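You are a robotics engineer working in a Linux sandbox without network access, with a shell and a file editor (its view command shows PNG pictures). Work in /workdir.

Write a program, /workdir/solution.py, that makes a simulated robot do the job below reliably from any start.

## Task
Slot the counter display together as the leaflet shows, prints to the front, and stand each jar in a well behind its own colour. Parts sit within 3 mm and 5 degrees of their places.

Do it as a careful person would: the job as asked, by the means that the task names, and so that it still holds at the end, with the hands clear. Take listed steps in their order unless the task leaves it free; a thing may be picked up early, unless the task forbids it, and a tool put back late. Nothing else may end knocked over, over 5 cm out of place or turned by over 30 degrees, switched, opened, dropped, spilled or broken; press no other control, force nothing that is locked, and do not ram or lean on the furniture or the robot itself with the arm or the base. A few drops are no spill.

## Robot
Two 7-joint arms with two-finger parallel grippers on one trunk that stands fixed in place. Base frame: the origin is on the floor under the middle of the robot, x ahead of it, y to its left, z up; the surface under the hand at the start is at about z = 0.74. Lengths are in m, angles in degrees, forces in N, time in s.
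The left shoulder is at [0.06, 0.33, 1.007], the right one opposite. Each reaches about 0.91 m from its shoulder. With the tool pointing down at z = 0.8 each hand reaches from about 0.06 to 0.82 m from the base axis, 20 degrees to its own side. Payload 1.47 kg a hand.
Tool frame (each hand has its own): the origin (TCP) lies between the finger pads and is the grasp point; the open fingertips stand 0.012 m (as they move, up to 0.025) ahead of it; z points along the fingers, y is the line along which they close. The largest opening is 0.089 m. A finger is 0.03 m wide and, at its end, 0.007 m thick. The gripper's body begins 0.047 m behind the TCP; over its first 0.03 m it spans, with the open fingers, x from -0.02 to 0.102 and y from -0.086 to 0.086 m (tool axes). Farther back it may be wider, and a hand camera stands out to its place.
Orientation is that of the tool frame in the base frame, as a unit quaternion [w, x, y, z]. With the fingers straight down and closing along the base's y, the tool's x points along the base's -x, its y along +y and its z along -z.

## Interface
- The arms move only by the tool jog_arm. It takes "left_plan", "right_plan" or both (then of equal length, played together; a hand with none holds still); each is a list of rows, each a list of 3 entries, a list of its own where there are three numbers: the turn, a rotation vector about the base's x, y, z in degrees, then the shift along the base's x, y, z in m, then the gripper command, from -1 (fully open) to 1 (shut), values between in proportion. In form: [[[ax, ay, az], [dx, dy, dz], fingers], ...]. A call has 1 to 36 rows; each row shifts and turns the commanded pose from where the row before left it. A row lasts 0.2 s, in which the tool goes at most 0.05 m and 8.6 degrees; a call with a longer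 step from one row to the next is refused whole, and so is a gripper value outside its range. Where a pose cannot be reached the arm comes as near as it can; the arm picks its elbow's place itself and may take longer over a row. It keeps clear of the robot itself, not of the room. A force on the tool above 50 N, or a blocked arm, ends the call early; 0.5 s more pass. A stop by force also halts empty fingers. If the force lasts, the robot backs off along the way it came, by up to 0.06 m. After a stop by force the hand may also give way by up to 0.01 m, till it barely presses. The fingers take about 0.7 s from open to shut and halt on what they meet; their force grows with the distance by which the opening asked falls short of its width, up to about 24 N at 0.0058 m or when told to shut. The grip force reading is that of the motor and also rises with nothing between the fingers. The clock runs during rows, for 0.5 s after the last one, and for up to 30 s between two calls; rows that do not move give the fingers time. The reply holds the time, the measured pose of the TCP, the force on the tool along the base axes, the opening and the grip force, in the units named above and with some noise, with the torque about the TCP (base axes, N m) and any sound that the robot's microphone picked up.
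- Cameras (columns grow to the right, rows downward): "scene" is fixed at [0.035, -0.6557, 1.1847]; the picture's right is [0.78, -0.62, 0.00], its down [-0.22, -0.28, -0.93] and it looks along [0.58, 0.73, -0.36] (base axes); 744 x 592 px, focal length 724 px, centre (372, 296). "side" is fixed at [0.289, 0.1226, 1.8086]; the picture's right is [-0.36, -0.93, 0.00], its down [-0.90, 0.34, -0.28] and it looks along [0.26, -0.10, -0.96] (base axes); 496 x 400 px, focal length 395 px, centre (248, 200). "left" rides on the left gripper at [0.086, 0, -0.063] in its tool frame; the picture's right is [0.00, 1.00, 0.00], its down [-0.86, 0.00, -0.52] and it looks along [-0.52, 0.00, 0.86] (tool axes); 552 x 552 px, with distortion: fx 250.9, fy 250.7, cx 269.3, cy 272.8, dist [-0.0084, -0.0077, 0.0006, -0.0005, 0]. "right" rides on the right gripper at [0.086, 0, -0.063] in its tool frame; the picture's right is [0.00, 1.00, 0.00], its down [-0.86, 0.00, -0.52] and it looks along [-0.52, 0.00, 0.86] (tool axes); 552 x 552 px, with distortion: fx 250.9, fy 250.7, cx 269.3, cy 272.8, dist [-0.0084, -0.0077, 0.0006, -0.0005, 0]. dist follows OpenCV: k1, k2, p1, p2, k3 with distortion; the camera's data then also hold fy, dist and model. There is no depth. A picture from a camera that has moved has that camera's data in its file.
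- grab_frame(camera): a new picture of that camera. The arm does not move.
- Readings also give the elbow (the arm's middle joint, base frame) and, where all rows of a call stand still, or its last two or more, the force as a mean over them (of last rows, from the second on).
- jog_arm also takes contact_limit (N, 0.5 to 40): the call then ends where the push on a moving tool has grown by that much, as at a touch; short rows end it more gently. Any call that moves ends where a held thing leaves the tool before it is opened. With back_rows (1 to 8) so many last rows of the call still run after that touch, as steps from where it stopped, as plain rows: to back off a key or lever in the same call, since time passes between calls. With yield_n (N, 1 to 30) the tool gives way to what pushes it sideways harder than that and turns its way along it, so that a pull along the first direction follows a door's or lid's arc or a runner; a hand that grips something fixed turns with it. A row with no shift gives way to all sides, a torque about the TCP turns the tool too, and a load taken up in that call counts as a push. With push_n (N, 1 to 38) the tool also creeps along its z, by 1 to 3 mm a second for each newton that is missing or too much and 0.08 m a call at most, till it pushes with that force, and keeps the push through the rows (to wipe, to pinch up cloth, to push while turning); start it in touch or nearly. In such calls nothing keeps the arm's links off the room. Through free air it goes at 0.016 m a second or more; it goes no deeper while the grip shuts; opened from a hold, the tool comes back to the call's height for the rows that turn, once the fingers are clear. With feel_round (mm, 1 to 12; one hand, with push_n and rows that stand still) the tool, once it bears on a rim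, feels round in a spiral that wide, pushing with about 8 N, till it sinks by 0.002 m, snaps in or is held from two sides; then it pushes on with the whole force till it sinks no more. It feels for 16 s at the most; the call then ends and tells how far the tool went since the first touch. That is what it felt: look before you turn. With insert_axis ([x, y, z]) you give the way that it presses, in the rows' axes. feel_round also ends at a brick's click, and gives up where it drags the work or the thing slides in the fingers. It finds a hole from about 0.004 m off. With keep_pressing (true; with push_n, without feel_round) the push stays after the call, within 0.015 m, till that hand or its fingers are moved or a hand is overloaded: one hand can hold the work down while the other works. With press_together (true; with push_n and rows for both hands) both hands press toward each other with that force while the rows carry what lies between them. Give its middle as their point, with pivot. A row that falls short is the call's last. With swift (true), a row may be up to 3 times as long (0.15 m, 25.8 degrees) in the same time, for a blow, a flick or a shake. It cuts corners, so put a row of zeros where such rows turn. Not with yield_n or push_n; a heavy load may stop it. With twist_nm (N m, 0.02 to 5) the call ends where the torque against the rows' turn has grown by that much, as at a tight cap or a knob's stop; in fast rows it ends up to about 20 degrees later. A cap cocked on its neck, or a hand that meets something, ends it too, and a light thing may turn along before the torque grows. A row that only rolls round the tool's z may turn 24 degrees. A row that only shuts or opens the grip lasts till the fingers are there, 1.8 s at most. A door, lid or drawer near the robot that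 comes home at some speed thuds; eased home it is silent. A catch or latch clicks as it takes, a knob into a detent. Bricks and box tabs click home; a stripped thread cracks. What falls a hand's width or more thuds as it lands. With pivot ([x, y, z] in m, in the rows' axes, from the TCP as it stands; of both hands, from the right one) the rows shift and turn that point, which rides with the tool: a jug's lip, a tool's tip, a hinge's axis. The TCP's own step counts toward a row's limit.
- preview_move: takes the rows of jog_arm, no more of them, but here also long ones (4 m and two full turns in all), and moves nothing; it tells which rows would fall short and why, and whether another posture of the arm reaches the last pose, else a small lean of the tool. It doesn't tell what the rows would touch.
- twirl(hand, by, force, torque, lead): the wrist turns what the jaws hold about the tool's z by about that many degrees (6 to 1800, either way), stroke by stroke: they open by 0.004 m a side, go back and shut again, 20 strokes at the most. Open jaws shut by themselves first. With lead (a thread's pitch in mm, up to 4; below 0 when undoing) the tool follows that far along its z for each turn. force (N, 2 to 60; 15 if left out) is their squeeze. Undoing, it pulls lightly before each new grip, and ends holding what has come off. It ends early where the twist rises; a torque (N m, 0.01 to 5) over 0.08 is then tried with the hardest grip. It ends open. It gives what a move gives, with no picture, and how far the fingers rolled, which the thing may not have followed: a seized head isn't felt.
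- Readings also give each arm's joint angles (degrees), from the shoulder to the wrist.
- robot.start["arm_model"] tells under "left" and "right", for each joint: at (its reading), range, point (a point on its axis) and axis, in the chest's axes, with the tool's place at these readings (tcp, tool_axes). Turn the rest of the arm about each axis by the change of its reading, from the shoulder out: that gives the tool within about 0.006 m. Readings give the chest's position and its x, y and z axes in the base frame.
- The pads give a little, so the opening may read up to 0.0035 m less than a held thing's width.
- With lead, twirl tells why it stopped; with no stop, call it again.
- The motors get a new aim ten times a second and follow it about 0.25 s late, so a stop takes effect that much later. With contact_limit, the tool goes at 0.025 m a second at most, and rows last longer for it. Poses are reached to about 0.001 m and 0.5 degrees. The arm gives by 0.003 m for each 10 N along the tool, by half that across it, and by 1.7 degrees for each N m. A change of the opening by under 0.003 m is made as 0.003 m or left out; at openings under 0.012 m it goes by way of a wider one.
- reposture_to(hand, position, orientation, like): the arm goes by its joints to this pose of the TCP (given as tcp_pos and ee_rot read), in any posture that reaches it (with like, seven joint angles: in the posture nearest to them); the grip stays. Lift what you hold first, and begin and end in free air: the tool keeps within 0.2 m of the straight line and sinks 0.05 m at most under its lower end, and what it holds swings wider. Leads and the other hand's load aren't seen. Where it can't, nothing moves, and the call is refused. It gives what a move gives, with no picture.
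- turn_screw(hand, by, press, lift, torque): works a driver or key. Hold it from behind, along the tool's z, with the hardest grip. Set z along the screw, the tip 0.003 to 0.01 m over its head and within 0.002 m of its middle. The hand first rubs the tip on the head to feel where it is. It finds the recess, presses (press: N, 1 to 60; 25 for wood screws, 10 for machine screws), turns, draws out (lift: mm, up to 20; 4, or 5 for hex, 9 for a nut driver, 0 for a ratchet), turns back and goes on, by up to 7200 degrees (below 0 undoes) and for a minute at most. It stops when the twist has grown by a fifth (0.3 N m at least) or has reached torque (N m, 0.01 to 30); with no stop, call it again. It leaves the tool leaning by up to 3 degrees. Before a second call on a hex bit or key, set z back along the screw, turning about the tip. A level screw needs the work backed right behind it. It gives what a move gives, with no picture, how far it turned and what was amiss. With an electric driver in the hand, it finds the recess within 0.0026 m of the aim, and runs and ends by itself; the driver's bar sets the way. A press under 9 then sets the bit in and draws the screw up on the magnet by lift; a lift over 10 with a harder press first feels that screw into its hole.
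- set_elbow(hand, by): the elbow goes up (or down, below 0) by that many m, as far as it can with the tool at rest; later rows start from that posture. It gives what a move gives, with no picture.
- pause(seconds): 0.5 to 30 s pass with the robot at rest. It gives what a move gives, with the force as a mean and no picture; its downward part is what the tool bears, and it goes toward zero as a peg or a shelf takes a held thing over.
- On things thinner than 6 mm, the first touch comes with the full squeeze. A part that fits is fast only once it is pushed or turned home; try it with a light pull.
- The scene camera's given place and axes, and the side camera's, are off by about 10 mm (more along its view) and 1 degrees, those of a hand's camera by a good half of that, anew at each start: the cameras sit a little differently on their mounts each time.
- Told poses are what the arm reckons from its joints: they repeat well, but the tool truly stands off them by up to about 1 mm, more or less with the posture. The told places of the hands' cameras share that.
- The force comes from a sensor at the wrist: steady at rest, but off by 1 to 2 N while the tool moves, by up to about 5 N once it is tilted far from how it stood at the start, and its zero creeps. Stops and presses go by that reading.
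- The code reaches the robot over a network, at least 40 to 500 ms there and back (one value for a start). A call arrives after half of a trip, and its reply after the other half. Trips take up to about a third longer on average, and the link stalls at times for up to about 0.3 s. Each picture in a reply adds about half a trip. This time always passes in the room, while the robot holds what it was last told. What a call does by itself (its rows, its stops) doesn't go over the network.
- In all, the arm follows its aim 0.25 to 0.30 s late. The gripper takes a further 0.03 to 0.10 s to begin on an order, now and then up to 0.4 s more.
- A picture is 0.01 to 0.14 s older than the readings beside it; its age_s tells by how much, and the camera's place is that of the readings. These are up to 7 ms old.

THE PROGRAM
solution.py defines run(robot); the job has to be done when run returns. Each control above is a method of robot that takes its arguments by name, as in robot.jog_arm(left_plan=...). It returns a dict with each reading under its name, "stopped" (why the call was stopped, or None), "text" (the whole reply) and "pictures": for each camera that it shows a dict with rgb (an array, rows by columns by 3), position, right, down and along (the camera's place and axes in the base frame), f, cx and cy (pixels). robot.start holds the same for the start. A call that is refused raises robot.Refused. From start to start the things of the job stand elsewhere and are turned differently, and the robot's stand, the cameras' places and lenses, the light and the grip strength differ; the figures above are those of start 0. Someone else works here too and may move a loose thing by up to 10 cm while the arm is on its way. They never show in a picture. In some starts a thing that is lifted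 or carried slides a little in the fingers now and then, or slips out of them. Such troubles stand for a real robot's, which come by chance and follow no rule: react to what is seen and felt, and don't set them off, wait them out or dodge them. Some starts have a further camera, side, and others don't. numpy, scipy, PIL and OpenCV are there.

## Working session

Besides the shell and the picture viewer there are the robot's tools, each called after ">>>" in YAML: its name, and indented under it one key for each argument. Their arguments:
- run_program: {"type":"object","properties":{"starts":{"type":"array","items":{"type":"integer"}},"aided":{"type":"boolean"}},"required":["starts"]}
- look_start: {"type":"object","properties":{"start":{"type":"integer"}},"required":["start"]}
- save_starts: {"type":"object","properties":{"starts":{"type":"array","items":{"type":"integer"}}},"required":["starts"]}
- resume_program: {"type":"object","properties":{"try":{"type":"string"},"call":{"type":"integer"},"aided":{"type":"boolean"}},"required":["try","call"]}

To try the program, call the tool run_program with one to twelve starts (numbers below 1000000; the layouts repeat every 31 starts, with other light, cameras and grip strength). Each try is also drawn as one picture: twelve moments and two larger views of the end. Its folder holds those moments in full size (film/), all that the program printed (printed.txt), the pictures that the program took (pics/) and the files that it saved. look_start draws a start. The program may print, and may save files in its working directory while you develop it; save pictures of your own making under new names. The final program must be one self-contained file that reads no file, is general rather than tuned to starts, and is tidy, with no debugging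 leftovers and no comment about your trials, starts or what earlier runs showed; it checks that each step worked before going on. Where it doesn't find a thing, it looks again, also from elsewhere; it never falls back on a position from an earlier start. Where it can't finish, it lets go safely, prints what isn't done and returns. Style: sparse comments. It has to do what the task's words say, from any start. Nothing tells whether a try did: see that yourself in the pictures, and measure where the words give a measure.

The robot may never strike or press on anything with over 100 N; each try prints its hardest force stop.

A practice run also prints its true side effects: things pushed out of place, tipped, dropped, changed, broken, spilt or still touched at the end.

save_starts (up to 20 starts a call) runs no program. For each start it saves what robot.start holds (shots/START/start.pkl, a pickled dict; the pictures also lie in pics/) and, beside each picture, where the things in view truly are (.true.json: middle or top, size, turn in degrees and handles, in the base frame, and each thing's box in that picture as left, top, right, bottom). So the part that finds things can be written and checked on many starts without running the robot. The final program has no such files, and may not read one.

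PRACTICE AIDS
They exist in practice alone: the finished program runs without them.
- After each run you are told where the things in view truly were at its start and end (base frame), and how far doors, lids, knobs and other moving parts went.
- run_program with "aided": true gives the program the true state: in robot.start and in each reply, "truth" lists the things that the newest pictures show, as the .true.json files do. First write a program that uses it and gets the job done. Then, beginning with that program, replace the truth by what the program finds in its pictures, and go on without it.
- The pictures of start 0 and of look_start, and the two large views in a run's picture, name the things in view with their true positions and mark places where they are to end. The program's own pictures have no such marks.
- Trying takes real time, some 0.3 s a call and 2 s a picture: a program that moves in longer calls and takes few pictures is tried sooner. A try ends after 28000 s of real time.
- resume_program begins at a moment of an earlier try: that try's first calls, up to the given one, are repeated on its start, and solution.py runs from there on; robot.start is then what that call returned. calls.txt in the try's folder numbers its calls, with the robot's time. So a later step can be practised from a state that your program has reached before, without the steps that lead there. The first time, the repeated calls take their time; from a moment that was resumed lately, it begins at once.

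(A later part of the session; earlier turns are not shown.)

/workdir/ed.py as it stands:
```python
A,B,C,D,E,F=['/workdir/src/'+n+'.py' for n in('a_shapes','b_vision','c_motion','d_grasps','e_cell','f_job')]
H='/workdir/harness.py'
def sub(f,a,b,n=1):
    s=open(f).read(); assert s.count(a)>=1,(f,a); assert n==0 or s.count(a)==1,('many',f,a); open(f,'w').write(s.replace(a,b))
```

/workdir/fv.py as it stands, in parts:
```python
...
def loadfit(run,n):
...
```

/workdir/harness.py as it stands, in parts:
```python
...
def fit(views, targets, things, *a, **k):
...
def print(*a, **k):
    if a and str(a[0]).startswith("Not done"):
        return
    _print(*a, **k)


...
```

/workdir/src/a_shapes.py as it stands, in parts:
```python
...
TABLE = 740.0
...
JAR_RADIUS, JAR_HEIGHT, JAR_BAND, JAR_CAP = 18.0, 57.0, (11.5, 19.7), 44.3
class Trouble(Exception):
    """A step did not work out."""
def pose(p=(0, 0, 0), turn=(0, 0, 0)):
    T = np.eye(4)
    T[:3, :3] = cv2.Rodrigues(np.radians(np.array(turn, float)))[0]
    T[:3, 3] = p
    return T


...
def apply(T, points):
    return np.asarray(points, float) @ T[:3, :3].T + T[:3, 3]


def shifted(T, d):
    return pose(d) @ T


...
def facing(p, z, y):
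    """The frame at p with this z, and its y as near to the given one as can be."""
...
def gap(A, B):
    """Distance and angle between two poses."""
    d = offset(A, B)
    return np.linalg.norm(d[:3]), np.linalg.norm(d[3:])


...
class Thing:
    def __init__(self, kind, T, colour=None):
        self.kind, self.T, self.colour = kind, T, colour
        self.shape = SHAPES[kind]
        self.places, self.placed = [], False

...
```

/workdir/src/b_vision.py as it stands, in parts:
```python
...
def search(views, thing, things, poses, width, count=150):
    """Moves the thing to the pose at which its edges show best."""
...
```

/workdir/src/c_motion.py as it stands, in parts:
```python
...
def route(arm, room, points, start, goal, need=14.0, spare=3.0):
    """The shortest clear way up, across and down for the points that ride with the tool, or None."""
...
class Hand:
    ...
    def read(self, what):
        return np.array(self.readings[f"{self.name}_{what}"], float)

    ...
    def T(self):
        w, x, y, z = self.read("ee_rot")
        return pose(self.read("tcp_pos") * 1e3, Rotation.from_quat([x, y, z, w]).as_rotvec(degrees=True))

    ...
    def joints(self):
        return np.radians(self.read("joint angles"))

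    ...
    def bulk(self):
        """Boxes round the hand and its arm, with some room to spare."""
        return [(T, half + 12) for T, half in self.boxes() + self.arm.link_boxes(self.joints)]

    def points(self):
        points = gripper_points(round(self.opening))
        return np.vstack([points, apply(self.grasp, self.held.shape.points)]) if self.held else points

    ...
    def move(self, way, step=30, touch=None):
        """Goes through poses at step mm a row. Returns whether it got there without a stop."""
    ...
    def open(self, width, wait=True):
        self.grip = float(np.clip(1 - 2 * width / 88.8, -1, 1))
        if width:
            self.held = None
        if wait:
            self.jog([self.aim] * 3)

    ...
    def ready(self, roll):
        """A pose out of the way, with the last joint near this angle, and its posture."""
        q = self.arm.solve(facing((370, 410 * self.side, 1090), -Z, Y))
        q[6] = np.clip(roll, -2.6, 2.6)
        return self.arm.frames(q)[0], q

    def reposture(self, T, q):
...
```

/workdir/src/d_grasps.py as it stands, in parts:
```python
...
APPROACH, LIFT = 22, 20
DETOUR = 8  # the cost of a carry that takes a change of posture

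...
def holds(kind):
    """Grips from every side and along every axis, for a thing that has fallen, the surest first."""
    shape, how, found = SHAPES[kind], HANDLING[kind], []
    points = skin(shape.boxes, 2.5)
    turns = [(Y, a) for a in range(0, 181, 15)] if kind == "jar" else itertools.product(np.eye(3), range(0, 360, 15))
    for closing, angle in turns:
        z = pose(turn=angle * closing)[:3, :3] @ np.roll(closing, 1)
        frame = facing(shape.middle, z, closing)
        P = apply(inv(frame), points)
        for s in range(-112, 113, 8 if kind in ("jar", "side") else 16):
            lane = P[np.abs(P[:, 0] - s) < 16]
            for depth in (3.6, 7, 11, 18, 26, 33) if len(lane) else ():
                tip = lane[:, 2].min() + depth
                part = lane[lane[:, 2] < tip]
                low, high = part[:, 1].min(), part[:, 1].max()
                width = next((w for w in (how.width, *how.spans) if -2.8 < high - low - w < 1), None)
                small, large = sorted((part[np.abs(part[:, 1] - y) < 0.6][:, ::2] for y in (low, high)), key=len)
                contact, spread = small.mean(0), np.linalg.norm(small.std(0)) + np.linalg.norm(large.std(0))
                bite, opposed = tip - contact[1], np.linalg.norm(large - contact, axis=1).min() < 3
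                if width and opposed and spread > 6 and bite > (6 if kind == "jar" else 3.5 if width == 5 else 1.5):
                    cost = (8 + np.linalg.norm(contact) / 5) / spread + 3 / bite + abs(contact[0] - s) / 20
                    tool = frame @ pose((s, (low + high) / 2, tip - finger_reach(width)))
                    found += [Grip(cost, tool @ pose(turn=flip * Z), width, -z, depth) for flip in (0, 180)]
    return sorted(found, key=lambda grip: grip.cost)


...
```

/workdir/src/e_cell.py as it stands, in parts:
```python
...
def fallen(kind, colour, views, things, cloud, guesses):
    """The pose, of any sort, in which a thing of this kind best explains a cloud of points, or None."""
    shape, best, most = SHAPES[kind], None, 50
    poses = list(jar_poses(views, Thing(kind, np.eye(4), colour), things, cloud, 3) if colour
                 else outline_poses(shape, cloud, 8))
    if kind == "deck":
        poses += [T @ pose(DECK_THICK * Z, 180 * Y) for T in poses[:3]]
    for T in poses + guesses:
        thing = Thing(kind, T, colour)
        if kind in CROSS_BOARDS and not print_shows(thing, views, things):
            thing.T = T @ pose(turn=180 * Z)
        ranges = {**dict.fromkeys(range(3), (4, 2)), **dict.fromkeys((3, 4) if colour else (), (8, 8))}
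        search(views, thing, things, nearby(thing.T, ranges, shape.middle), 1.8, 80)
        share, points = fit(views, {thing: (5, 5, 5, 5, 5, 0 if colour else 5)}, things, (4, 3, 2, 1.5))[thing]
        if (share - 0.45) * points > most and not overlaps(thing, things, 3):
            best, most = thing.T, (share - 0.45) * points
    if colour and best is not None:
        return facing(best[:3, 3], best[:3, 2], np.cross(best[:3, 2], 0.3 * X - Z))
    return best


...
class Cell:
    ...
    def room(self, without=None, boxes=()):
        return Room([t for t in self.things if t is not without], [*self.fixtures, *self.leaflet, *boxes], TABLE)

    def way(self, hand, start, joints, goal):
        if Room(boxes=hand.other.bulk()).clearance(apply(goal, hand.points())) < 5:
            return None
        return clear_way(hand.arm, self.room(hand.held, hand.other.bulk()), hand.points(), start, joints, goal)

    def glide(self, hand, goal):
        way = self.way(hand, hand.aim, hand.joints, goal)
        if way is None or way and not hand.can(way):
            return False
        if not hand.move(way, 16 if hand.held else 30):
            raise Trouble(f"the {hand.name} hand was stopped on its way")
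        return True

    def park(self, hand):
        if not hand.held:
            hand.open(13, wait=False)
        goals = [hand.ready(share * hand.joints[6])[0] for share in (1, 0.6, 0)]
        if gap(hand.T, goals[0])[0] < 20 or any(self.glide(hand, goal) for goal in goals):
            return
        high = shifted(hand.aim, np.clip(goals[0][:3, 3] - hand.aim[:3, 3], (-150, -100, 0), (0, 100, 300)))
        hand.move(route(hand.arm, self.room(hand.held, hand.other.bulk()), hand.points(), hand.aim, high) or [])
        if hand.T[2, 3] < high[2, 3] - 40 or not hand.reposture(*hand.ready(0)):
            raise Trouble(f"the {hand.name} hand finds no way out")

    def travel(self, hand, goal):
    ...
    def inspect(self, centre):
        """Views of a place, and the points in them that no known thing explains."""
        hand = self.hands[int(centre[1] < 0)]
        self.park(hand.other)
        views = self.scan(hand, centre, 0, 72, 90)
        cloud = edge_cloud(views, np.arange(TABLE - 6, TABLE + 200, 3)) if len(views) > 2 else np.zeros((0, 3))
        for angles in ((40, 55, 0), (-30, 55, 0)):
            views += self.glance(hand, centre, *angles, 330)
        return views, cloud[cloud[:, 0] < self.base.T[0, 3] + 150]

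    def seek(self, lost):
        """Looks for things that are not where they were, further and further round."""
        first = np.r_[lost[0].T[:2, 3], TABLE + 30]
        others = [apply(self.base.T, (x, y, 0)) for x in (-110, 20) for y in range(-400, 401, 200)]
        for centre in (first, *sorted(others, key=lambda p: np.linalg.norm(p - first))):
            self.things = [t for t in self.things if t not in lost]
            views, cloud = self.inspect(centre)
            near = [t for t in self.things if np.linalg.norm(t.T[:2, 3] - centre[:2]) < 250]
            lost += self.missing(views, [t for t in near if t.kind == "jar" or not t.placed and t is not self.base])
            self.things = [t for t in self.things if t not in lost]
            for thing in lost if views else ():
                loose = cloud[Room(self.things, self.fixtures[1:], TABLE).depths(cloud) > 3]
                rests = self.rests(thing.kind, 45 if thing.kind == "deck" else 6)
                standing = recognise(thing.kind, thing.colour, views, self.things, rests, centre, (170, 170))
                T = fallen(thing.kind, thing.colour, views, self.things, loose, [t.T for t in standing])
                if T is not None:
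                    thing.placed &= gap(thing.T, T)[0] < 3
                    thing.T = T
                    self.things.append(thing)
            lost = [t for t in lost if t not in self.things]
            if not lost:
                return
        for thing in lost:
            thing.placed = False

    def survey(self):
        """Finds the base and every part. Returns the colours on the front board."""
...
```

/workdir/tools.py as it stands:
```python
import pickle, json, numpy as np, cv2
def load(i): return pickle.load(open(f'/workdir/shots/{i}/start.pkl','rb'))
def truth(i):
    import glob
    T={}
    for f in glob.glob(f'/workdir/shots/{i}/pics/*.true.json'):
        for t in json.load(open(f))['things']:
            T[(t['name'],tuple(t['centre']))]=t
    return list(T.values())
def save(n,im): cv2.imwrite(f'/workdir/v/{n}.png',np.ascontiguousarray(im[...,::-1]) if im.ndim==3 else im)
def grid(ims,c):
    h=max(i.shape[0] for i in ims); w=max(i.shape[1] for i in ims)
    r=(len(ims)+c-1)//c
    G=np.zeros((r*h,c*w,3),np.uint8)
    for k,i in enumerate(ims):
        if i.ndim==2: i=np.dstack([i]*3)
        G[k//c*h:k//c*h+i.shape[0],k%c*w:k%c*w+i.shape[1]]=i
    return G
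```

```bash
cd /workdir && ls runs | tr '\n' ' ' && grep -h FALLEN runs/019*/log.txt | sed 's/  */ /g' | cut -c1-170 | head -50; cat dev.py | head -70
```

```text
003_start0 004_start0 005_start0 006_start0 007_start0 008_start0 009_start0 010_start0 011_start0 012_start0 013_start0 014_start0 015_start1 015_start2 015_start3 015_start4 016_start0 016_start1 016_start10 016_start15 016_start3 016_start4 016_start6 016_start9 017_start7 018_start7 019_start0 019_start1 019_start15 019_start17 019_start4 019_start5 019_start6 019_start9 [122 283s] FALLEN side [619.1 47.1 772.9] tilt 90 true [([619.0, 47.0, 771.0], 90), ([623.0, -155.0, 816.0], 0)] [104, 107, 110, 113, 116, 122] cpu 2.1
[201 438s] FALLEN side [617.4 -28.9 772.2] tilt 89 true [([620.0, 175.0, 822.0], 0), ([618.0, -29.0, 771.0], 90)] [183, 186, 189, 192, 195, 201] cpu 2.2
[492 1074s] FALLEN lemon [ 635.6 -263.8 767.9] tilt 90 true [([540.0, -300.0, 777.0], 0), ([636.0, -264.0, 767.0], 90)] [473, 476, 479, 482, 485, 492] cpu 8.0
[520 1134s] FALLEN lemon [ 578.4 -270.6 777.9] tilt 5 true [([580.0, -270.0, 777.0], 0), ([636.0, -264.0, 767.0], 90)] [502, 505, 508, 511, 514, 520] cpu 7.8
[641 1365s] FALLEN lemon [ 575.9 -269.4 778.8] tilt 5 true [([578.0, -270.0, 777.0], 0), ([636.0, -264.0, 767.0], 90)] [623, 626, 629, 632, 635, 641] cpu 8.7
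[676 1452s] FALLEN lemon [ 575.9 -269.8 778.6] tilt 5 true [([578.0, -270.0, 777.0], 0), ([636.0, -264.0, 767.0], 90)] [658, 661, 664, 667, 670, 676] cpu 9.3
[778 1671s] FALLEN rose [ 621.2 -107.6 778.4] tilt 3 true [([622.0, -108.0, 777.0], 0), ([610.0, -220.0, 777.0], 0)] [760, 763, 766, 769, 772, 778] cpu 2.9
[894 1929s] FALLEN lemon [656.8 88.9 932.9] tilt 0 true [([657.0, 91.0, 876.0], 0), ([657.0, 89.0, 933.0], 0)] [876, 879, 882, 885, 888, 894] cpu 8.3
[932 2005s] FALLEN lemon [651.6 90.9 933.8] tilt 0 true [([657.0, 91.0, 876.0], 0), ([652.0, 91.0, 933.0], 0)] [914, 917, 920, 923, 926, 932] cpu 7.2
[970 2081s] FALLEN lemon [655.9 88. 932.6] tilt 0 true [([657.0, 91.0, 876.0], 0), ([656.0, 88.0, 933.0], 0)] [952, 955, 958, 961, 964, 970] cpu 7.3
[1014 2179s] FALLEN lemon NONE true [([657.0, 91.0, 876.0], 0), ([656.0, 89.0, 933.0], 0)] [996, 999, 1002, 1005, 1008, 1014] cpu 7.6
[1038 2236s] FALLEN lemon [655.1 89.2 933.1] tilt 0 true [([657.0, 91.0, 876.0], 0), ([656.0, 89.0, 933.0], 0)] [1020, 1023, 1026, 1029, 1032, 1038] cpu 7.1
[1080 2322s] FALLEN lemon [654.7 88.9 932.9] tilt 0 true [([657.0, 91.0, 876.0], 0), ([655.0, 89.0, 933.0], 0)] [1062, 1065, 1068, 1071, 1074, 1080] cpu 6.9
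[1149 2481s] FALLEN lemon [592.6 101.4 831.7] tilt 89 true [([657.0, 91.0, 876.0], 0), ([592.0, 101.0, 832.0], 90)] [1131, 1134, 1137, 1140, 1143, 1149] cpu 9.0
[1197 2588s] FALLEN lemon [583.2 -26.5 833.1] tilt 87 true [([583.0, -27.0, 832.0], 90), ([592.0, 106.0, 832.0], 90)] [1179, 1182, 1185, 1188, 1191, 1197] cpu 8.0
[1235 2680s] FALLEN lemon NONE true [([654.0, 92.0, 876.0], 0), ([591.0, 110.0, 832.0], 90)] [1217, 1220, 1223, 1226, 1229, 1235] cpu 7.5
[1259 2735s] FALLEN lemon NONE true [([654.0, 92.0, 876.0], 0), ([591.0, 110.0, 832.0], 90)] [1241, 1244, 1247, 1250, 1253, 1259] cpu 7.0
[1283 2789s] FALLEN lemon [591.7 110.3 832.7] tilt 89 true [([654.0, 92.0, 876.0], 0), ([591.0, 110.0, 832.0], 90)] [1265, 1268, 1271, 1274, 1277, 1283] cpu 7.8
[1283 2789s] FALLEN lemon NONE true [([654.0, 92.0, 876.0], 0), ([591.0, 110.0, 832.0], 90)] [1265, 1268, 1271, 1274, 1277, 1283] cpu 7.2
[1307 2850s] FALLEN lemon NONE true [([654.0, 92.0, 876.0], 0), ([591.0, 110.0, 832.0], 90)] [1289, 1292, 1295, 1298, 1301, 1307] cpu 8.8
[1331 2903s] FALLEN lemon NONE true [([654.0, 92.0, 876.0], 0), ([591.0, 110.0, 832.0], 90)] [1313, 1316, 1319, 1322, 1325, 1331] cpu 7.6
[1354 2951s] FALLEN lemon NONE true [([654.0, 92.0, 876.0], 0), ([591.0, 110.0, 832.0], 90)] [1336, 1339, 1342, 1345, 1348, 1354] cpu 8.4
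[1378 3005s] FALLEN lemon NONE true [([654.0, 92.0, 876.0], 0), ([591.0, 110.0, 832.0], 90)] [1360, 1363, 1366, 1369, 1372, 1378] cpu 7.6
[1402 3056s] FALLEN lemon NONE true [([654.0, 92.0, 876.0], 0), ([591.0, 110.0, 832.0], 90)] [1384, 1387, 1390, 1393, 1396, 1402] cpu 7.8
[1426 3103s] FALLEN lemon NONE true [([654.0, 92.0, 876.0], 0), ([591.0, 110.0, 832.0], 90)] [1408, 1411, 1414, 1417, 1420, 1426] cpu 7.5
[1450 3152s] FALLEN lemon NONE true [([654.0, 92.0, 876.0], 0), ([591.0, 110.0, 832.0], 90)] [1432, 1435, 1438, 1441, 1444, 1450] cpu 7.6
[1474 3201s] FALLEN lemon NONE true [([654.0, 92.0, 876.0], 0), ([591.0, 110.0, 832.0], 90)] [1456, 1459, 1462, 1465, 1468, 1474] cpu 8.0
[190 358s] FALLEN side [622. -84.1 816.6] tilt 0 true [([620.0, 175.0, 822.0], 0), ([622.0, -84.0, 816.0], 0)] [172, 175, 178, 181, 184, 190] cpu 2.3
[282 524s] FALLEN deck [574.8 188.8 832.7] tilt 5 true [([574.0, 189.0, 833.0], 5), ([582.0, 65.0, 806.0], 0)] [264, 267, 270, 273, 276, 282] cpu 2.6
[576 1098s] FALLEN pine [ 666.4 -202.4 776.7] tilt 0 true [([665.0, -202.0, 777.0], 0), ([653.0, 144.0, 876.0], 0)] [558, 561, 564, 567, 570, 576] cpu 2.9
[634 1202s] FALLEN lemon [ 625.9 -284.9 778.9] tilt 2 true [([627.0, -284.0, 777.0], 0), ([656.0, 91.0, 876.0], 0)] [616, 619, 622, 625, 628, 634] cpu 8.0
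[361 705s] FALLEN pine [ 625.5 -268.4 766.7] tilt 91 true [([625.0, -269.0, 767.0], 90), ([490.0, -270.0, 777.0], 0)] [343, 346, 349, 352, 355, 361] cpu 2.7
[461 912s] FALLEN rose [ 464.3 -175.8 779. ] tilt 2 true [([465.0, -176.0, 777.0], 0), ([560.0, -270.0, 777.0], 0)] [443, 446, 449, 452, 455, 461] cpu 2.9
[560 1098s] FALLEN pine NONE true [([604.0, 93.0, 876.0], 0), ([208.0, -168.0, 18.0], 90)] [542, 545, 548, 551, 554, 560] cpu 0.0
[584 1136s] FALLEN pine NONE true [([604.0, 93.0, 876.0], 0), ([208.0, -168.0, 18.0], 90)] [566, 569, 572, 575, 578, 584] cpu 0.0
[608 1175s] FALLEN pine NONE true [([604.0, 93.0, 876.0], 0), ([208.0, -168.0, 18.0], 90)] [590, 593, 596, 599, 602, 608] cpu 0.0
[631 1210s] FALLEN pine NONE true [([604.0, 93.0, 876.0], 0), ([208.0, -168.0, 18.0], 90)] [613, 616, 619, 622, 625, 631] cpu 0.0
[655 1251s] FALLEN pine NONE true [([604.0, 93.0, 876.0], 0), ([208.0, -168.0, 18.0], 90)] [637, 640, 643, 646, 649, 655] cpu 0.0
[679 1287s] FALLEN pine NONE true [([604.0, 93.0, 876.0], 0), ([208.0, -168.0, 18.0], 90)] [661, 664, 667, 670, 673, 679] cpu 0.0
[703 1321s] FALLEN pine NONE true [([604.0, 93.0, 876.0], 0), ([208.0, -168.0, 18.0], 90)] [685, 688, 691, 694, 697, 703] cpu 0.0
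[726 1352s] FALLEN pine NONE true [([604.0, 93.0, 876.0], 0), ([208.0, -168.0, 18.0], 90)] [708, 711, 714, 717, 720, 726] cpu 0.0
[750 1390s] FALLEN pine NONE true [([604.0, 93.0, 876.0], 0), ([208.0, -168.0, 18.0], 90)] [732, 735, 738, 741, 744, 750] cpu 0.0
[774 1426s] FALLEN pine NONE true [([604.0, 93.0, 876.0], 0), ([208.0, -168.0, 18.0], 90)] [756, 759, 762, 765, 768, 774] cpu 0.0
[798 1460s] FALLEN pine NONE true [([604.0, 93.0, 876.0], 0), ([208.0, -168.0, 18.0], 90)] [780, 783, 786, 789, 792, 798] cpu 0.0
[865 1583s] FALLEN rose [ 596.7 -281. 768.8] tilt 87 true [([606.0, -12.0, 876.0], 0), ([597.0, -281.0, 767.0], 90)] [847, 850, 853, 856, 859, 865] cpu 3.1
[903 1648s] FALLEN rose [ 596.6 -281.6 767.5] tilt 87 true [([606.0, -12.0, 876.0], 0), ([597.0, -282.0, 767.0], 90)] [885, 888, 891, 894, 897, 903] cpu 3.0
[944 1725s] FALLEN rose [ 595.8 -282.6 767.9] tilt 87 true [([606.0, -12.0, 876.0], 0), ([596.0, -283.0, 767.0], 90)] [926, 929, 932, 935, 938, 944] cpu 2.8
[408 676s] FALLEN header NONE true [([788.0, -35.0, 951.0], 0)] [390, 393, 396, 399, 402, 408] cpu 1.4
[430 707s] FALLEN header NONE true [([788.0, -35.0, 951.0], 0)] [412, 415, 418, 421, 424, 430] cpu 1.6
[454 744s] FALLEN header NONE true [([788.0, -35.0, 951.0], 0)] [436, 439, 442, 445, 448, 454] cpu 1.4
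import sys,glob,pickle
sys.path.insert(0,'/workdir')
from tools import *
exec(''.join(open(f).read() for f in sorted(glob.glob('/workdir/src/[a-f]_*.py'))))
def qpose(p,q):
    T=np.eye(4); T[:3,:3]=Rotation.from_quat([*q[1:],q[0]]).as_matrix(); T[:3,3]=np.array(p)*1e3; return T
def campose(c):
    T=np.eye(4); T[:3,:3]=Rotation.from_matrix(np.array([c['right'],c['down'],c['along']]).T).as_matrix(); T[:3,3]=np.array(c['position'])*1e3; return T
def oldview(f,mounts,k=1):
    r=pickle.load(open(f,'rb')); h=list(r['pictures'])[0]; s=r['state']; c=r['pictures'][h]
    tool=campose(c)@inv(NOMINAL_MOUNT); tool[:3,3]+=k*(np.array(s[h+'_tcp_pos'])*1e3-tool[:3,3])
    o='left' if h=='right' else 'right'; To=qpose(s[o+'_tcp_pos'],s[o+'_ee_rot'])
    hb=[(tool@T,a) for T,a in gripper_boxes(s[h+'_opening']*1e3)[:-1]]+[(To@T,a) for T,a in gripper_boxes(s[o+'_opening']*1e3)]
    v=View(c,tool,mounts[h],hb); v.name=f.split('/')[-1][:-4]; v.h=h; return v
def draw(v,targets,things,s=2,crop=None,flip=True):
    im=cv2.resize(np.clip(v.rgb,0,255).astype(np.uint8),None,fx=s,fy=s,interpolation=cv2.INTER_CUBIC)
    for t in targets:
        e=Edges(v,t,things)
        if not len(e.P): continue
        e.find(1.5); ok=(e.weight>.2)&(abs(e.misses())<1)
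        for p,o in zip(v.project(apply(t.T,e.P)),ok):
            cv2.circle(im,tuple(int(x) for x in ((p+.5)*s-.5)*16),16,(0,255,0) if o else (255,0,0),-1,shift=4)
    if flip: im=im[::-1,::-1]
    if crop: im=im[crop[1]*s:crop[3]*s,crop[0]*s:crop[2]*s]
    return np.ascontiguousarray(im)
np.set_printoptions(precision=2,suppress=True,linewidth=170)
def ortho(v,T,a,b,ra,rb,s=8,gain=1,step=5):
    u=np.arange(ra[0],ra[1],1/s); w=np.arange(rb[1],rb[0],-1/s)
    P=apply(T,u[None,:,None]*np.array(a)+w[:,None,None]*np.array(b))
    m=v.project(P).astype(np.float32); im=np.clip(cv2.remap(v.rgb,m[...,0],m[...,1],cv2.INTER_CUBIC)*gain,0,255).astype(np.uint8)
    for t in range(int(np.ceil(ra[0]/step))*step,int(ra[1]),step):
        x=int((t-ra[0])*s); cv2.line(im,(x,0),(x,12),(255,0,0),1); cv2.putText(im,str(t),(x-10,22),0,.33,(255,255,0)) if t%(2*step)==0 else 0
    for t in range(int(np.ceil(rb[0]/step))*step,int(rb[1]),step):
        y=int((rb[1]-t)*s); cv2.line(im,(0,y),(im.shape[1],y),(255,0,0),1); cv2.putText(im,str(t),(0,y-2),0,.33,(255,255,0))
    return im
def records(run):
    out=[]; f=open(run+'/rec.pkl','rb')
    try:
        while True: out.append(pickle.load(f))
    except EOFError: return out
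```

```bash
cd /workdir && cat > t17.py <<'EOF'
from fv import *
import re,ast
cases=[]
for f in sorted(glob.glob('runs/019*/log.txt')):
    for l in open(f):
        m=re.match(r'\[(\d+) \d+s\] FALLEN (pine|lemon|rose|lake) \[(.*?)\] tilt (\d+) true (\[.*\)\]) \[',l)
        if m: cases.append((f.split('/')[1]+'/',int(m[1]),m[2],np.array(m[3].split(),float),ast.literal_eval(m[5])))
def cen(t): return apply(t.T,(0,0,28.5))
def tilt(t): return np.degrees(np.arccos(t.T[2,2]))
if __name__=='__main__':
  for run,n,col,c,true in cases:
    views,things,(t,)=loadfit(run,n); things.remove(t)
    tc,tt=min(true,key=lambda x:np.linalg.norm(np.array(x[0])-c))
    T0=t.T
    s,p=fit(views,{t:(5,5,5,5,5,0)},things,(4,3,2,1.5))[t]
    out='%s %4d %-5s true %2d | free %s t%.0f %.2f/%d'%(run[9:-1],n,col,tt,(cen(t)-tc).round(1),tilt(t),s,p)
    z=t.T[:3,2]*( (0,0,1) if abs(t.T[2,2])>.7 else (1,1,0))
    t.T=facing(cen(t),z,t.T[:3,1])@pose((0,0,-28.5))
    up=abs(t.T[2,2])>.7
    if not up: t.T=facing(t.T[:3,3],z,np.cross(z,-Z))
    s,p=fit(views,{t:(5,5,5,0,0,0) if up else (5,5,5,5,0,0)},things,(3,2,1.5))[t]
    print(out,'| snap %s t%.0f %.2f/%d'%((cen(t)-tc).round(1),tilt(t),s,p))
EOF
python3 t17.py | sed 's/  */ /g'
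```

```text
0 492 lemon true 90 | free [-0.5 0.1 0.9] t91 0.83/574 | snap [-0.4 0.2 1. ] t90 0.84/574
0 520 lemon true 0 | free [-1.7 -0.6 1. ] t6 0.76/580 | snap [ 0.5 0.5 -0.5] t0 0.76/578
0 641 lemon true 0 | free [-2.1 0.5 1.8] t5 0.75/565 | snap [-0.2 1.1 0.6] t0 0.72/557
0 676 lemon true 0 | free [-2.1 0.2 1.7] t5 0.76/567 | snap [-0.2 1. 0.6] t0 0.72/557
0 778 rose true 0 | free [-0.9 0.4 1.4] t3 0.60/579 | snap [-0.8 -0. 1.8] t0 0.57/566
0 894 lemon true 0 | free [-0.3 -0.1 -0. ] t1 0.64/474 | snap [-0.2 -0.2 -0.1] t0 0.69/474
0 932 lemon true 0 | free [-0.4 -0.1 0.8] t0 0.71/505 | snap [-0.4 -0.1 0.8] t0 0.72/505
0 970 lemon true 0 | free [-0.1 -0. -0.4] t0 0.72/506 | snap [-0. 0.1 -0.5] t0 0.72/505
0 1038 lemon true 0 | free [-0.9 0.2 0.1] t0 0.71/476 | snap [-0.9 0.3 0.2] t0 0.72/477
0 1080 lemon true 0 | free [-0.3 -0.1 -0.1] t0 0.74/470 | snap [-0.4 -0.1 -0.1] t0 0.73/470
0 1149 lemon true 90 | free [ 0.5 0.4 -0.3] t89 0.95/520 | snap [ 0.8 0.4 -0.3] t90 0.94/518
0 1197 lemon true 90 | free [0.2 0.5 1. ] t88 0.96/498 | snap [0.5 0.5 1.4] t90 0.97/490
0 1283 lemon true 90 | free [-591. -110. -803.5] t0 0.00/408 | snap [-591. -110. -803.5] t0 0.00/408
1 576 pine true 0 | free [ 1.4 -0.4 -0.3] t1 0.66/577 | snap [ 1.6 -0.3 -0.3] t0 0.66/571
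1 634 lemon true 0 | free [-0.7 -1.1 1.6] t2 0.89/601 | snap [-0. -0.8 1.3] t0 0.85/591
15 361 pine true 90 | free [ 0.5 0.6 -0.3] t91 0.84/600 | snap [ 0.5 0.4 -0.1] t90 0.89/582
15 461 rose true 0 | free [-0.7 0.2 2.1] t2 0.75/561 | snap [-0.3 0.2 1.6] t0 0.72/523
15 865 rose true 90 | free [-0.3 -0. 1.7] t88 0.78/600 | snap [-1.2 0.4 2.3] t90 0.80/600
15 903 rose true 90 | free [-0.5 0.4 0.6] t88 0.80/600 | snap [-1.2 0.8 0.8] t90 0.80/600
15 944 rose true 90 | free [-0.1 0.4 0.9] t88 0.79/600 | snap [-0.8 0.7 1. ] t90 0.81/600
4 372 lemon true 90 | free [-1.4 0.2 1.2] t90 0.85/600 | snap [-1.3 0.2 1.2] t90 0.85/600
4 444 rose true 90 | free [-1.5 0.3 2.8] t89 0.80/427 | snap [-2.1 0.6 3. ] t90 0.78/429
4 480 rose true 90 | free [-1. 0.8 1.1] t88 0.81/530 | snap [-1.7 1.2 1. ] t90 0.79/529
4 510 rose true 90 | free [-1.4 1.2 1.5] t89 0.80/537 | snap [-1.8 1.5 1.5] t90 0.82/536
4 543 rose true 90 | free [-1.3 1. 2.1] t88 0.79/542 | snap [-1.8 1.4 2.1] t90 0.79/542
4 576 lake true 0 | free [-1.2 0.5 1. ] t1 0.81/579 | snap [-1. 0.6 1. ] t0 0.81/579
4 715 lemon true 0 | free [-1.9 0.8 1.3] t3 0.80/579 | snap [-0.7 0.3 0.6] t0 0.76/583
4 747 lemon true 0 | free [-1.7 -0.1 1.3] t3 0.80/587 | snap [-0.7 0.1 0.8] t0 0.78/570
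4 840 lake true 0 | free [-0.5 -0.2 0.7] t1 0.85/591 | snap [-0.1 -0. 0.7] t0 0.85/585
5 463 rose true 0 | free [-0.7 0.7 1.8] t1 0.76/579 | snap [-0.6 0.7 1.9] t0 0.78/579
6 490 pine true 90 | free [-0.3 0.4 0.2] t89 0.81/515 | snap [-0.1 0.4 0.2] t90 0.81/515
6 522 pine true 90 | free [-0.6 0.3 0.9] t89 0.93/517 | snap [-0.3 0.2 0.7] t90 0.95/519
6 722 lemon true 90 | free [-2. 0.1 0.7] t90 0.84/600 | snap [-2. 0.1 0.7] t90 0.84/600
6 799 rose true 0 | free [-1.8 0.5 1.8] t2 0.80/589 | snap [-1.3 0.5 1.5] t0 0.84/572
9 412 pine true 90 | free [ 0.5 -0.8 0. ] t89 0.89/544 | snap [ 0.6 -1. -0. ] t90 0.89/543
9 526 rose true 90 | free [ 0.3 -0. 0.9] t87 0.81/552 | snap [0.8 0.3 1.3] t90 0.75/566
9 647 lemon true 0 | free [-1.4 0.9 1. ] t4 0.79/578 | snap [-0.1 0.2 0.1] t0 0.73/583
```

```bash
cd /workdir && cat > t18.py <<'EOF'
from t17 import *
import dev
def mk(bandmin,white,bottom,capmin=0):
    def jar_edges(thing, eye):
        bearing, reach = np.arctan2(eye[1], eye[0]), max(np.hypot(*eye[:2]), JAR_RADIUS + 0.01)
        limb, above = np.arccos(JAR_RADIUS / reach), eye[2] > JAR_HEIGHT
        radius, rows = JAR_RADIUS - 0.3, []
        scale=250*reach/(eye@eye)
        for a in np.linspace(-np.pi, np.pi, 48, endpoint=False):
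            out = np.array([np.cos(bearing + a), np.sin(bearing + a), 0])
            rings = [(JAR_HEIGHT - 1, -out if above else -Z,thing.colour)] if (abs(a) < limb) != above else []
            if abs(a) < limb - 0.3 and limb > 0.6:
                rings += [(JAR_CAP, Z,thing.colour)]
                if 8.2*scale*np.cos(a)>bandmin: rings+=[(JAR_BAND[1], -Z,thing.colour), (JAR_BAND[0], Z,thing.colour)]
                if bottom and eye[2]>0: rings+=[(bottom,Z,'white')]
            rows += [(radius * out + z * Z, np.cross(Z, out), high, l, out) for z, high,l in rings]
        for a in (limb, -limb) if limb > 0.6 else ():
            out = np.array([np.cos(bearing + a), np.sin(bearing + a), 0])
            for z in (*np.arange(JAR_BAND[0] + 1.5, JAR_BAND[1] - 1, 2), *np.arange(JAR_CAP + 1.5, JAR_HEIGHT - 2, 1.5)):
                rows.append((radius * out + z * Z, Z, -out, thing.colour, out))
            for z in (*np.arange(2,10,2),*np.arange(22,43,2)) if white else ():
                rows.append((radius * out + z * Z, Z, -out, 'white', out))
        return tuple(np.array(column) for column in zip(*rows))
    return jar_edges
data=[]
for run,n,col,c,true in cases:
    if n==1283 or 900<n<1100: continue
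    views,things,(t,)=loadfit(run,n); things.remove(t)
    data.append((views,things,t,t.T,*min(true,key=lambda x:np.linalg.norm(np.array(x[0])-c))))
for args in [(0,0,0),(2.5,0,0),(3.5,0,0),(0,1,0),(2.5,1,0),(0,1,.5),(2.5,1,.5)]:
    dev.jar_edges=mk(*args); R=[]
    for views,things,t,T,tc,tt in data:
        t.T=T
        s,p=fit(views,{t:(5,5,5,5,5,0)},things,(4,3,2,1.5))[t]
        R.append([tt,*(cen(t)-tc),tilt(t)-tt,s,p])
    R=np.array(R)
    for k in (0,90):
        r=R[R[:,0]==k,1:]; print(args,k,'mean',r.mean(0).round(2),'max',np.abs(r[:,:4]).max(0).round(1),'min share %.2f'%r[:,4].min())
EOF
python3 t18.py | sed 's/  */ /g'
```

```text
(0, 0, 0) 0 mean [ -1.09 0.15 1.23 2.71 0.76 572.4 ] max [2.1 1.1 2.1 5.7] min share 0.60
(0, 0, 0) 90 mean [ -0.54 0.34 0.97 -1.07 0.85 543.73] max [2. 1.2 2.8 3.1] min share 0.78
(2.5, 0, 0) 0 mean [ -1.14 0.24 1.35 2.81 0.83 436.07] max [2.3 1.4 3. 6. ] min share 0.65
(2.5, 0, 0) 90 mean [ -0.53 0.32 0.98 -1.03 0.84 519.93] max [2. 1.2 2.8 3.3] min share 0.77
(3.5, 0, 0) 0 mean [ 0.47 0.4 1.2 3.05 0.83 380.33] max [1.9 2.1 3.3 4.9] min share 0.58
(3.5, 0, 0) 90 mean [ -0.51 0.3 0.99 -0.98 0.83 482.87] max [2. 1.2 2.9 3.5] min share 0.75
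(0, 1, 0) 0 mean [ -0.9 0.17 1.02 2.27 0.72 744.67] max [1.9 0.8 1.6 5.5] min share 0.60
(0, 1, 0) 90 mean [ -0.59 0.38 1.08 -0.99 0.87 710.93] max [2.1 1.2 2.3 2.9] min share 0.83
(2.5, 1, 0) 0 mean [ -0.69 0.2 0.95 1.58 0.76 603.6 ] max [1.7 0.8 1.8 3.8] min share 0.59
(2.5, 1, 0) 90 mean [ -0.57 0.37 1.08 -0.95 0.86 687. ] max [2.1 1.2 2.3 3. ] min share 0.82
(0, 1, 0.5) 0 mean [ -0.3 0.2 0.75 0.77 0.69 831.93] max [2. 1.1 1.7 2.2] min share 0.58
(0, 1, 0.5) 90 mean [ -0.73 0.4 1.01 -1.65 0.86 750.2 ] max [2.1 1.2 2.3 4.5] min share 0.80
(2.5, 1, 0.5) 0 mean [ -0.22 0.22 0.83 0.63 0.74 691.53] max [2. 1.1 2. 1.2] min share 0.57
(2.5, 1, 0.5) 90 mean [ -0.73 0.39 1.01 -1.69 0.86 724.67] max [2.1 1.2 2.3 4.8] min share 0.80
```

```bash
cd /workdir && cat > t19.py <<'EOF'
from fv import *
import re,dev
src=open('t18.py').read(); exec(src[src.index('def mk'):src.index('data=[]')])
data=[]
for run in ('019_start1/','019_start6/','019_start9/','019_start4/'):
    L=open('runs/'+run+'log.txt').read().split('\n')
    for i,l in enumerate(L):
        m=re.match(r'\[(\d+) \d+s\] gauge grasp',l)
        if m and re.search(r'(pine|lemon|rose|lake) \S+ \[',L[i-1]): data.append((run,int(m[1])))
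print(len(data))
rows=[]
for run,n in data[::3]:
    views,things,tg=loadfit(run,n); t=[x for x in tg if x.kind=='jar'][0]; T=t.T
    true=[x for v in views for x in v.truth or [] if t.colour in x['name']]
    tr=min(true,key=lambda x:np.linalg.norm(np.array(x['centre'])*1e3-apply(T,(0,0,28.5))))
    row=[tr.get('tilt',0)]
    for args in [(0,0,0),(2.5,1,0),(2.5,1,.5)]:
        dev.jar_edges=mk(*args); t.T=T
        s,p=fit(views,{t:(4,4,4,5,5,0)},things,(3.5,2,1.5))[t]
        row+=[*(apply(t.T,(0,0,28.5))-np.array(tr['centre'])*1e3),np.degrees(np.arccos(t.T[2,2]))-row[0],s]
    rows.append(row)
R=np.array(rows)[:,1:].reshape(-1,3,5)
print('mean',R.mean(0),'std',R.std(0),'max',np.abs(R).max(0),'minshare',R[:,:,4].min(0),sep='\n')
EOF
python3 t19.py | sed 's/  */ /g'
```

```text
106
mean
[[-0.58 0.1 -0.13 -0.04 0.8 ]
 [-1.02 0.03 0.23 0.2 0.76]
 [-1.19 0.02 0.51 0.74 0.69]]
std
[[0.8 0.39 0.76 0.87 0.08]
 [0.92 0.4 0.84 1.17 0.09]
 [1.05 0.43 0.97 1.72 0.09]]
max
[[2.47 0.98 1.8 1.68 0.95]
 [2.66 0.97 1.89 4.69 0.93]
 [3.37 0.99 2.84 7.22 0.9 ]]
minshare
[0.6 0.57 0.57]
```

```bash
cd /workdir && cp -r src old/src_v2 && cat > e1.py <<'EOF'
from ed import *
# A
sub(E,'''    if colour and best is not None:
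        return facing(best[:3, 3], best[:3, 2], np.cross(best[:3, 2], 0.3 * X - Z))
    return best
''','''    if not colour or best is None:
        return best
    axis = best[:3, 2]
    if abs(axis[2]) > np.cos(np.radians(10)):  # it can't rest that little off upright
        thing = Thing(kind, facing(apply(best, shape.middle), axis * Z, Y) @ pose(-shape.middle), colour)
        fit(views, {thing: (5, 5, 5, 0, 0, 0)}, things, (3, 2, 1.5))
        return thing.T
    return facing(best[:3, 3], axis, np.cross(axis, 0.3 * X - Z))
''')
# B
sub(D,'''                if width and opposed and spread > 6 and bite > (6 if kind == "jar" else 3.5 if width == 5 else 1.5):
                    cost = (8 + np.linalg.norm(contact) / 5) / spread + 3 / bite + abs(contact[0] - s) / 20
''','''                deep, aside = bite > (6 if kind == "jar" else 3.5 if width == 5 else 1.5), abs(contact[0] - s)
                if width and opposed and deep and spread > 6 and aside <= (10 if kind == "jar" else 13):
                    cost = (8 + np.linalg.norm(contact) / 5) / spread + 3 / bite + aside / 20
''')
# C
sub(E,'''        goals = [hand.ready(share * hand.joints[6])[0] for share in (1, 0.6, 0)]
        if gap(hand.T, goals[0])[0] < 20 or any(self.glide(hand, goal) for goal in goals):
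            return
        high = shifted(hand.aim, np.clip(goals[0][:3, 3] - hand.aim[:3, 3], (-150, -100, 0), (0, 100, 300)))
        hand.move(route(hand.arm, self.room(hand.held, hand.other.bulk()), hand.points(), hand.aim, high) or [])
        if hand.T[2, 3] < high[2, 3] - 40 or not hand.reposture(*hand.ready(0)):
            raise Trouble(f"the {hand.name} hand finds no way out")
''','''        if not any(self.retire(h) and h is hand for h in (hand, hand.other, hand) if h is hand or not h.held):
            raise Trouble(f"the {hand.name} hand finds no way out")

    def retire(self, hand):
        """Takes a hand out of the way. Returns whether it got there."""
        goals = [hand.ready(share * hand.joints[6])[0] for share in (1, 0.6, 0)]
        if gap(hand.T, goals[0])[0] < 20 or any(self.glide(hand, goal) for goal in goals):
            return True
        high = shifted(hand.aim, np.clip(goals[0][:3, 3] - hand.aim[:3, 3], (-150, -100, 0), (0, 100, 300)))
        hand.move(route(hand.arm, self.room(hand.held, hand.other.bulk()), hand.points(), hand.aim, high) or [])
        return hand.T[2, 3] > high[2, 3] - 40 and hand.reposture(*hand.ready(0))
''')
# D
sub(D,'DETOUR = 8  # the cost of a carry that takes a change of posture','DETOUR, HAND_OVER = 14, 7  # the costs of a carry that takes a change of posture, and of a change of hands')
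# F
sub(E,'np.arange(TABLE - 6, TABLE + 200, 3)','np.arange(TABLE - 6, centre[2] + 180, 3)')
sub(E,'''        first = np.r_[lost[0].T[:2, 3], TABLE + 30]
''','''        first = apply(lost[0].T, lost[0].shape.middle)
        first[2] = np.clip(first[2] - 120, TABLE + 30, TABLE + 100)
''')
sub(E,'''loose, [t.T for t in standing])
                if T is not None:
                    thing.placed &= gap(thing.T, T)[0] < 3
                    thing.T = T
                    self.things.append(thing)
''','''loose, [t.T for t in (*standing, thing)])
                if T is not None:
                    thing.T, thing.placed = T, None
                    self.things.append(thing)
''')
sub(E,'''                return
        for thing in lost:
            thing.placed = False
''','''                return
''')
sub(A,'self.places, self.placed = [], False','self.places, self.placed = [], None  # where it has rested; the step that it has done')
EOF
python3 e1.py; python3 - <<'EOF'
import json,glob
for f in glob.glob('/workdir/shots/0/pics/*side*.true.json')+glob.glob('/workdir/shots/0/*side*.true.json'):
    d=json.load(open(f))
    for t in (d if isinstance(d,list) else d.get('things',d)):
        if 'jar' not in t['name'] or 'deck' in t['name']: print({k:v for k,v in t.items() if k in('name','size','centre')})
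    break
EOF
ls v/case_* | tr '\n' ' '; grep -h "opening" start0/*.txt 2>/dev/null | head -3; python3 - <<'EOF'
import pickle,glob
print(sorted({round(pickle.load(open(f,'rb'))['left_opening'],4) for f in glob.glob('/workdir/shots/*/start.pkl')}))
EOF
```

```text
{'name': 'stepped side board', 'centre': [0.623, -0.107, 0.816], 'size': [0.005, 0.168, 0.134]}
{'name': 'stepped side board', 'centre': [0.623, -0.155, 0.816], 'size': [0.005, 0.168, 0.134]}
{'name': 'jar deck', 'centre': [0.467, 0.35, 0.756], 'size': [0.25, 0.054, 0.015]}
{'name': 'jar deck', 'centre': [0.467, 0.065, 0.756], 'size': [0.25, 0.054, 0.015]}
{'name': 'low front board', 'centre': [0.535, 0.35, 0.771], 'size': [0.25, 0.005, 0.044]}
{'name': 'riser board', 'centre': [0.646, 0.35, 0.793], 'size': [0.25, 0.005, 0.089]}
{'name': 'tall back board', 'centre': [0.702, 0.35, 0.831], 'size': [0.25, 0.005, 0.165]}
{'name': 'header sign', 'centre': [0.59, 0.35, 0.794], 'size': [0.2, 0.012, 0.091]}
v/case_016_start0_122.pkl v/case_016_start10_178.pkl v/case_016_start15_319.pkl v/case_016_start15_357.pkl v/case_016_start15_393.pkl v/case_016_start15_488.pkl v/case_016_start15_540.pkl v/case_016_start15_576.pkl v/case_016_start1_148.pkl v/case_016_start3_199.pkl v/case_016_start4_305.pkl v/case_016_start4_343.pkl v/case_016_start4_413.pkl v/case_016_start4_476.pkl v/case_016_start4_539.pkl v/case_016_start6_339.pkl v/case_016_start6_375.pkl v/case_016_start6_441.pkl v/case_016_start6_503.pkl v/case_016_start6_566.pkl v/case_016_start6_628.pkl v/case_016_start9_218.pkl [0.0887, 0.0888, 0.0889, 0.089]
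```

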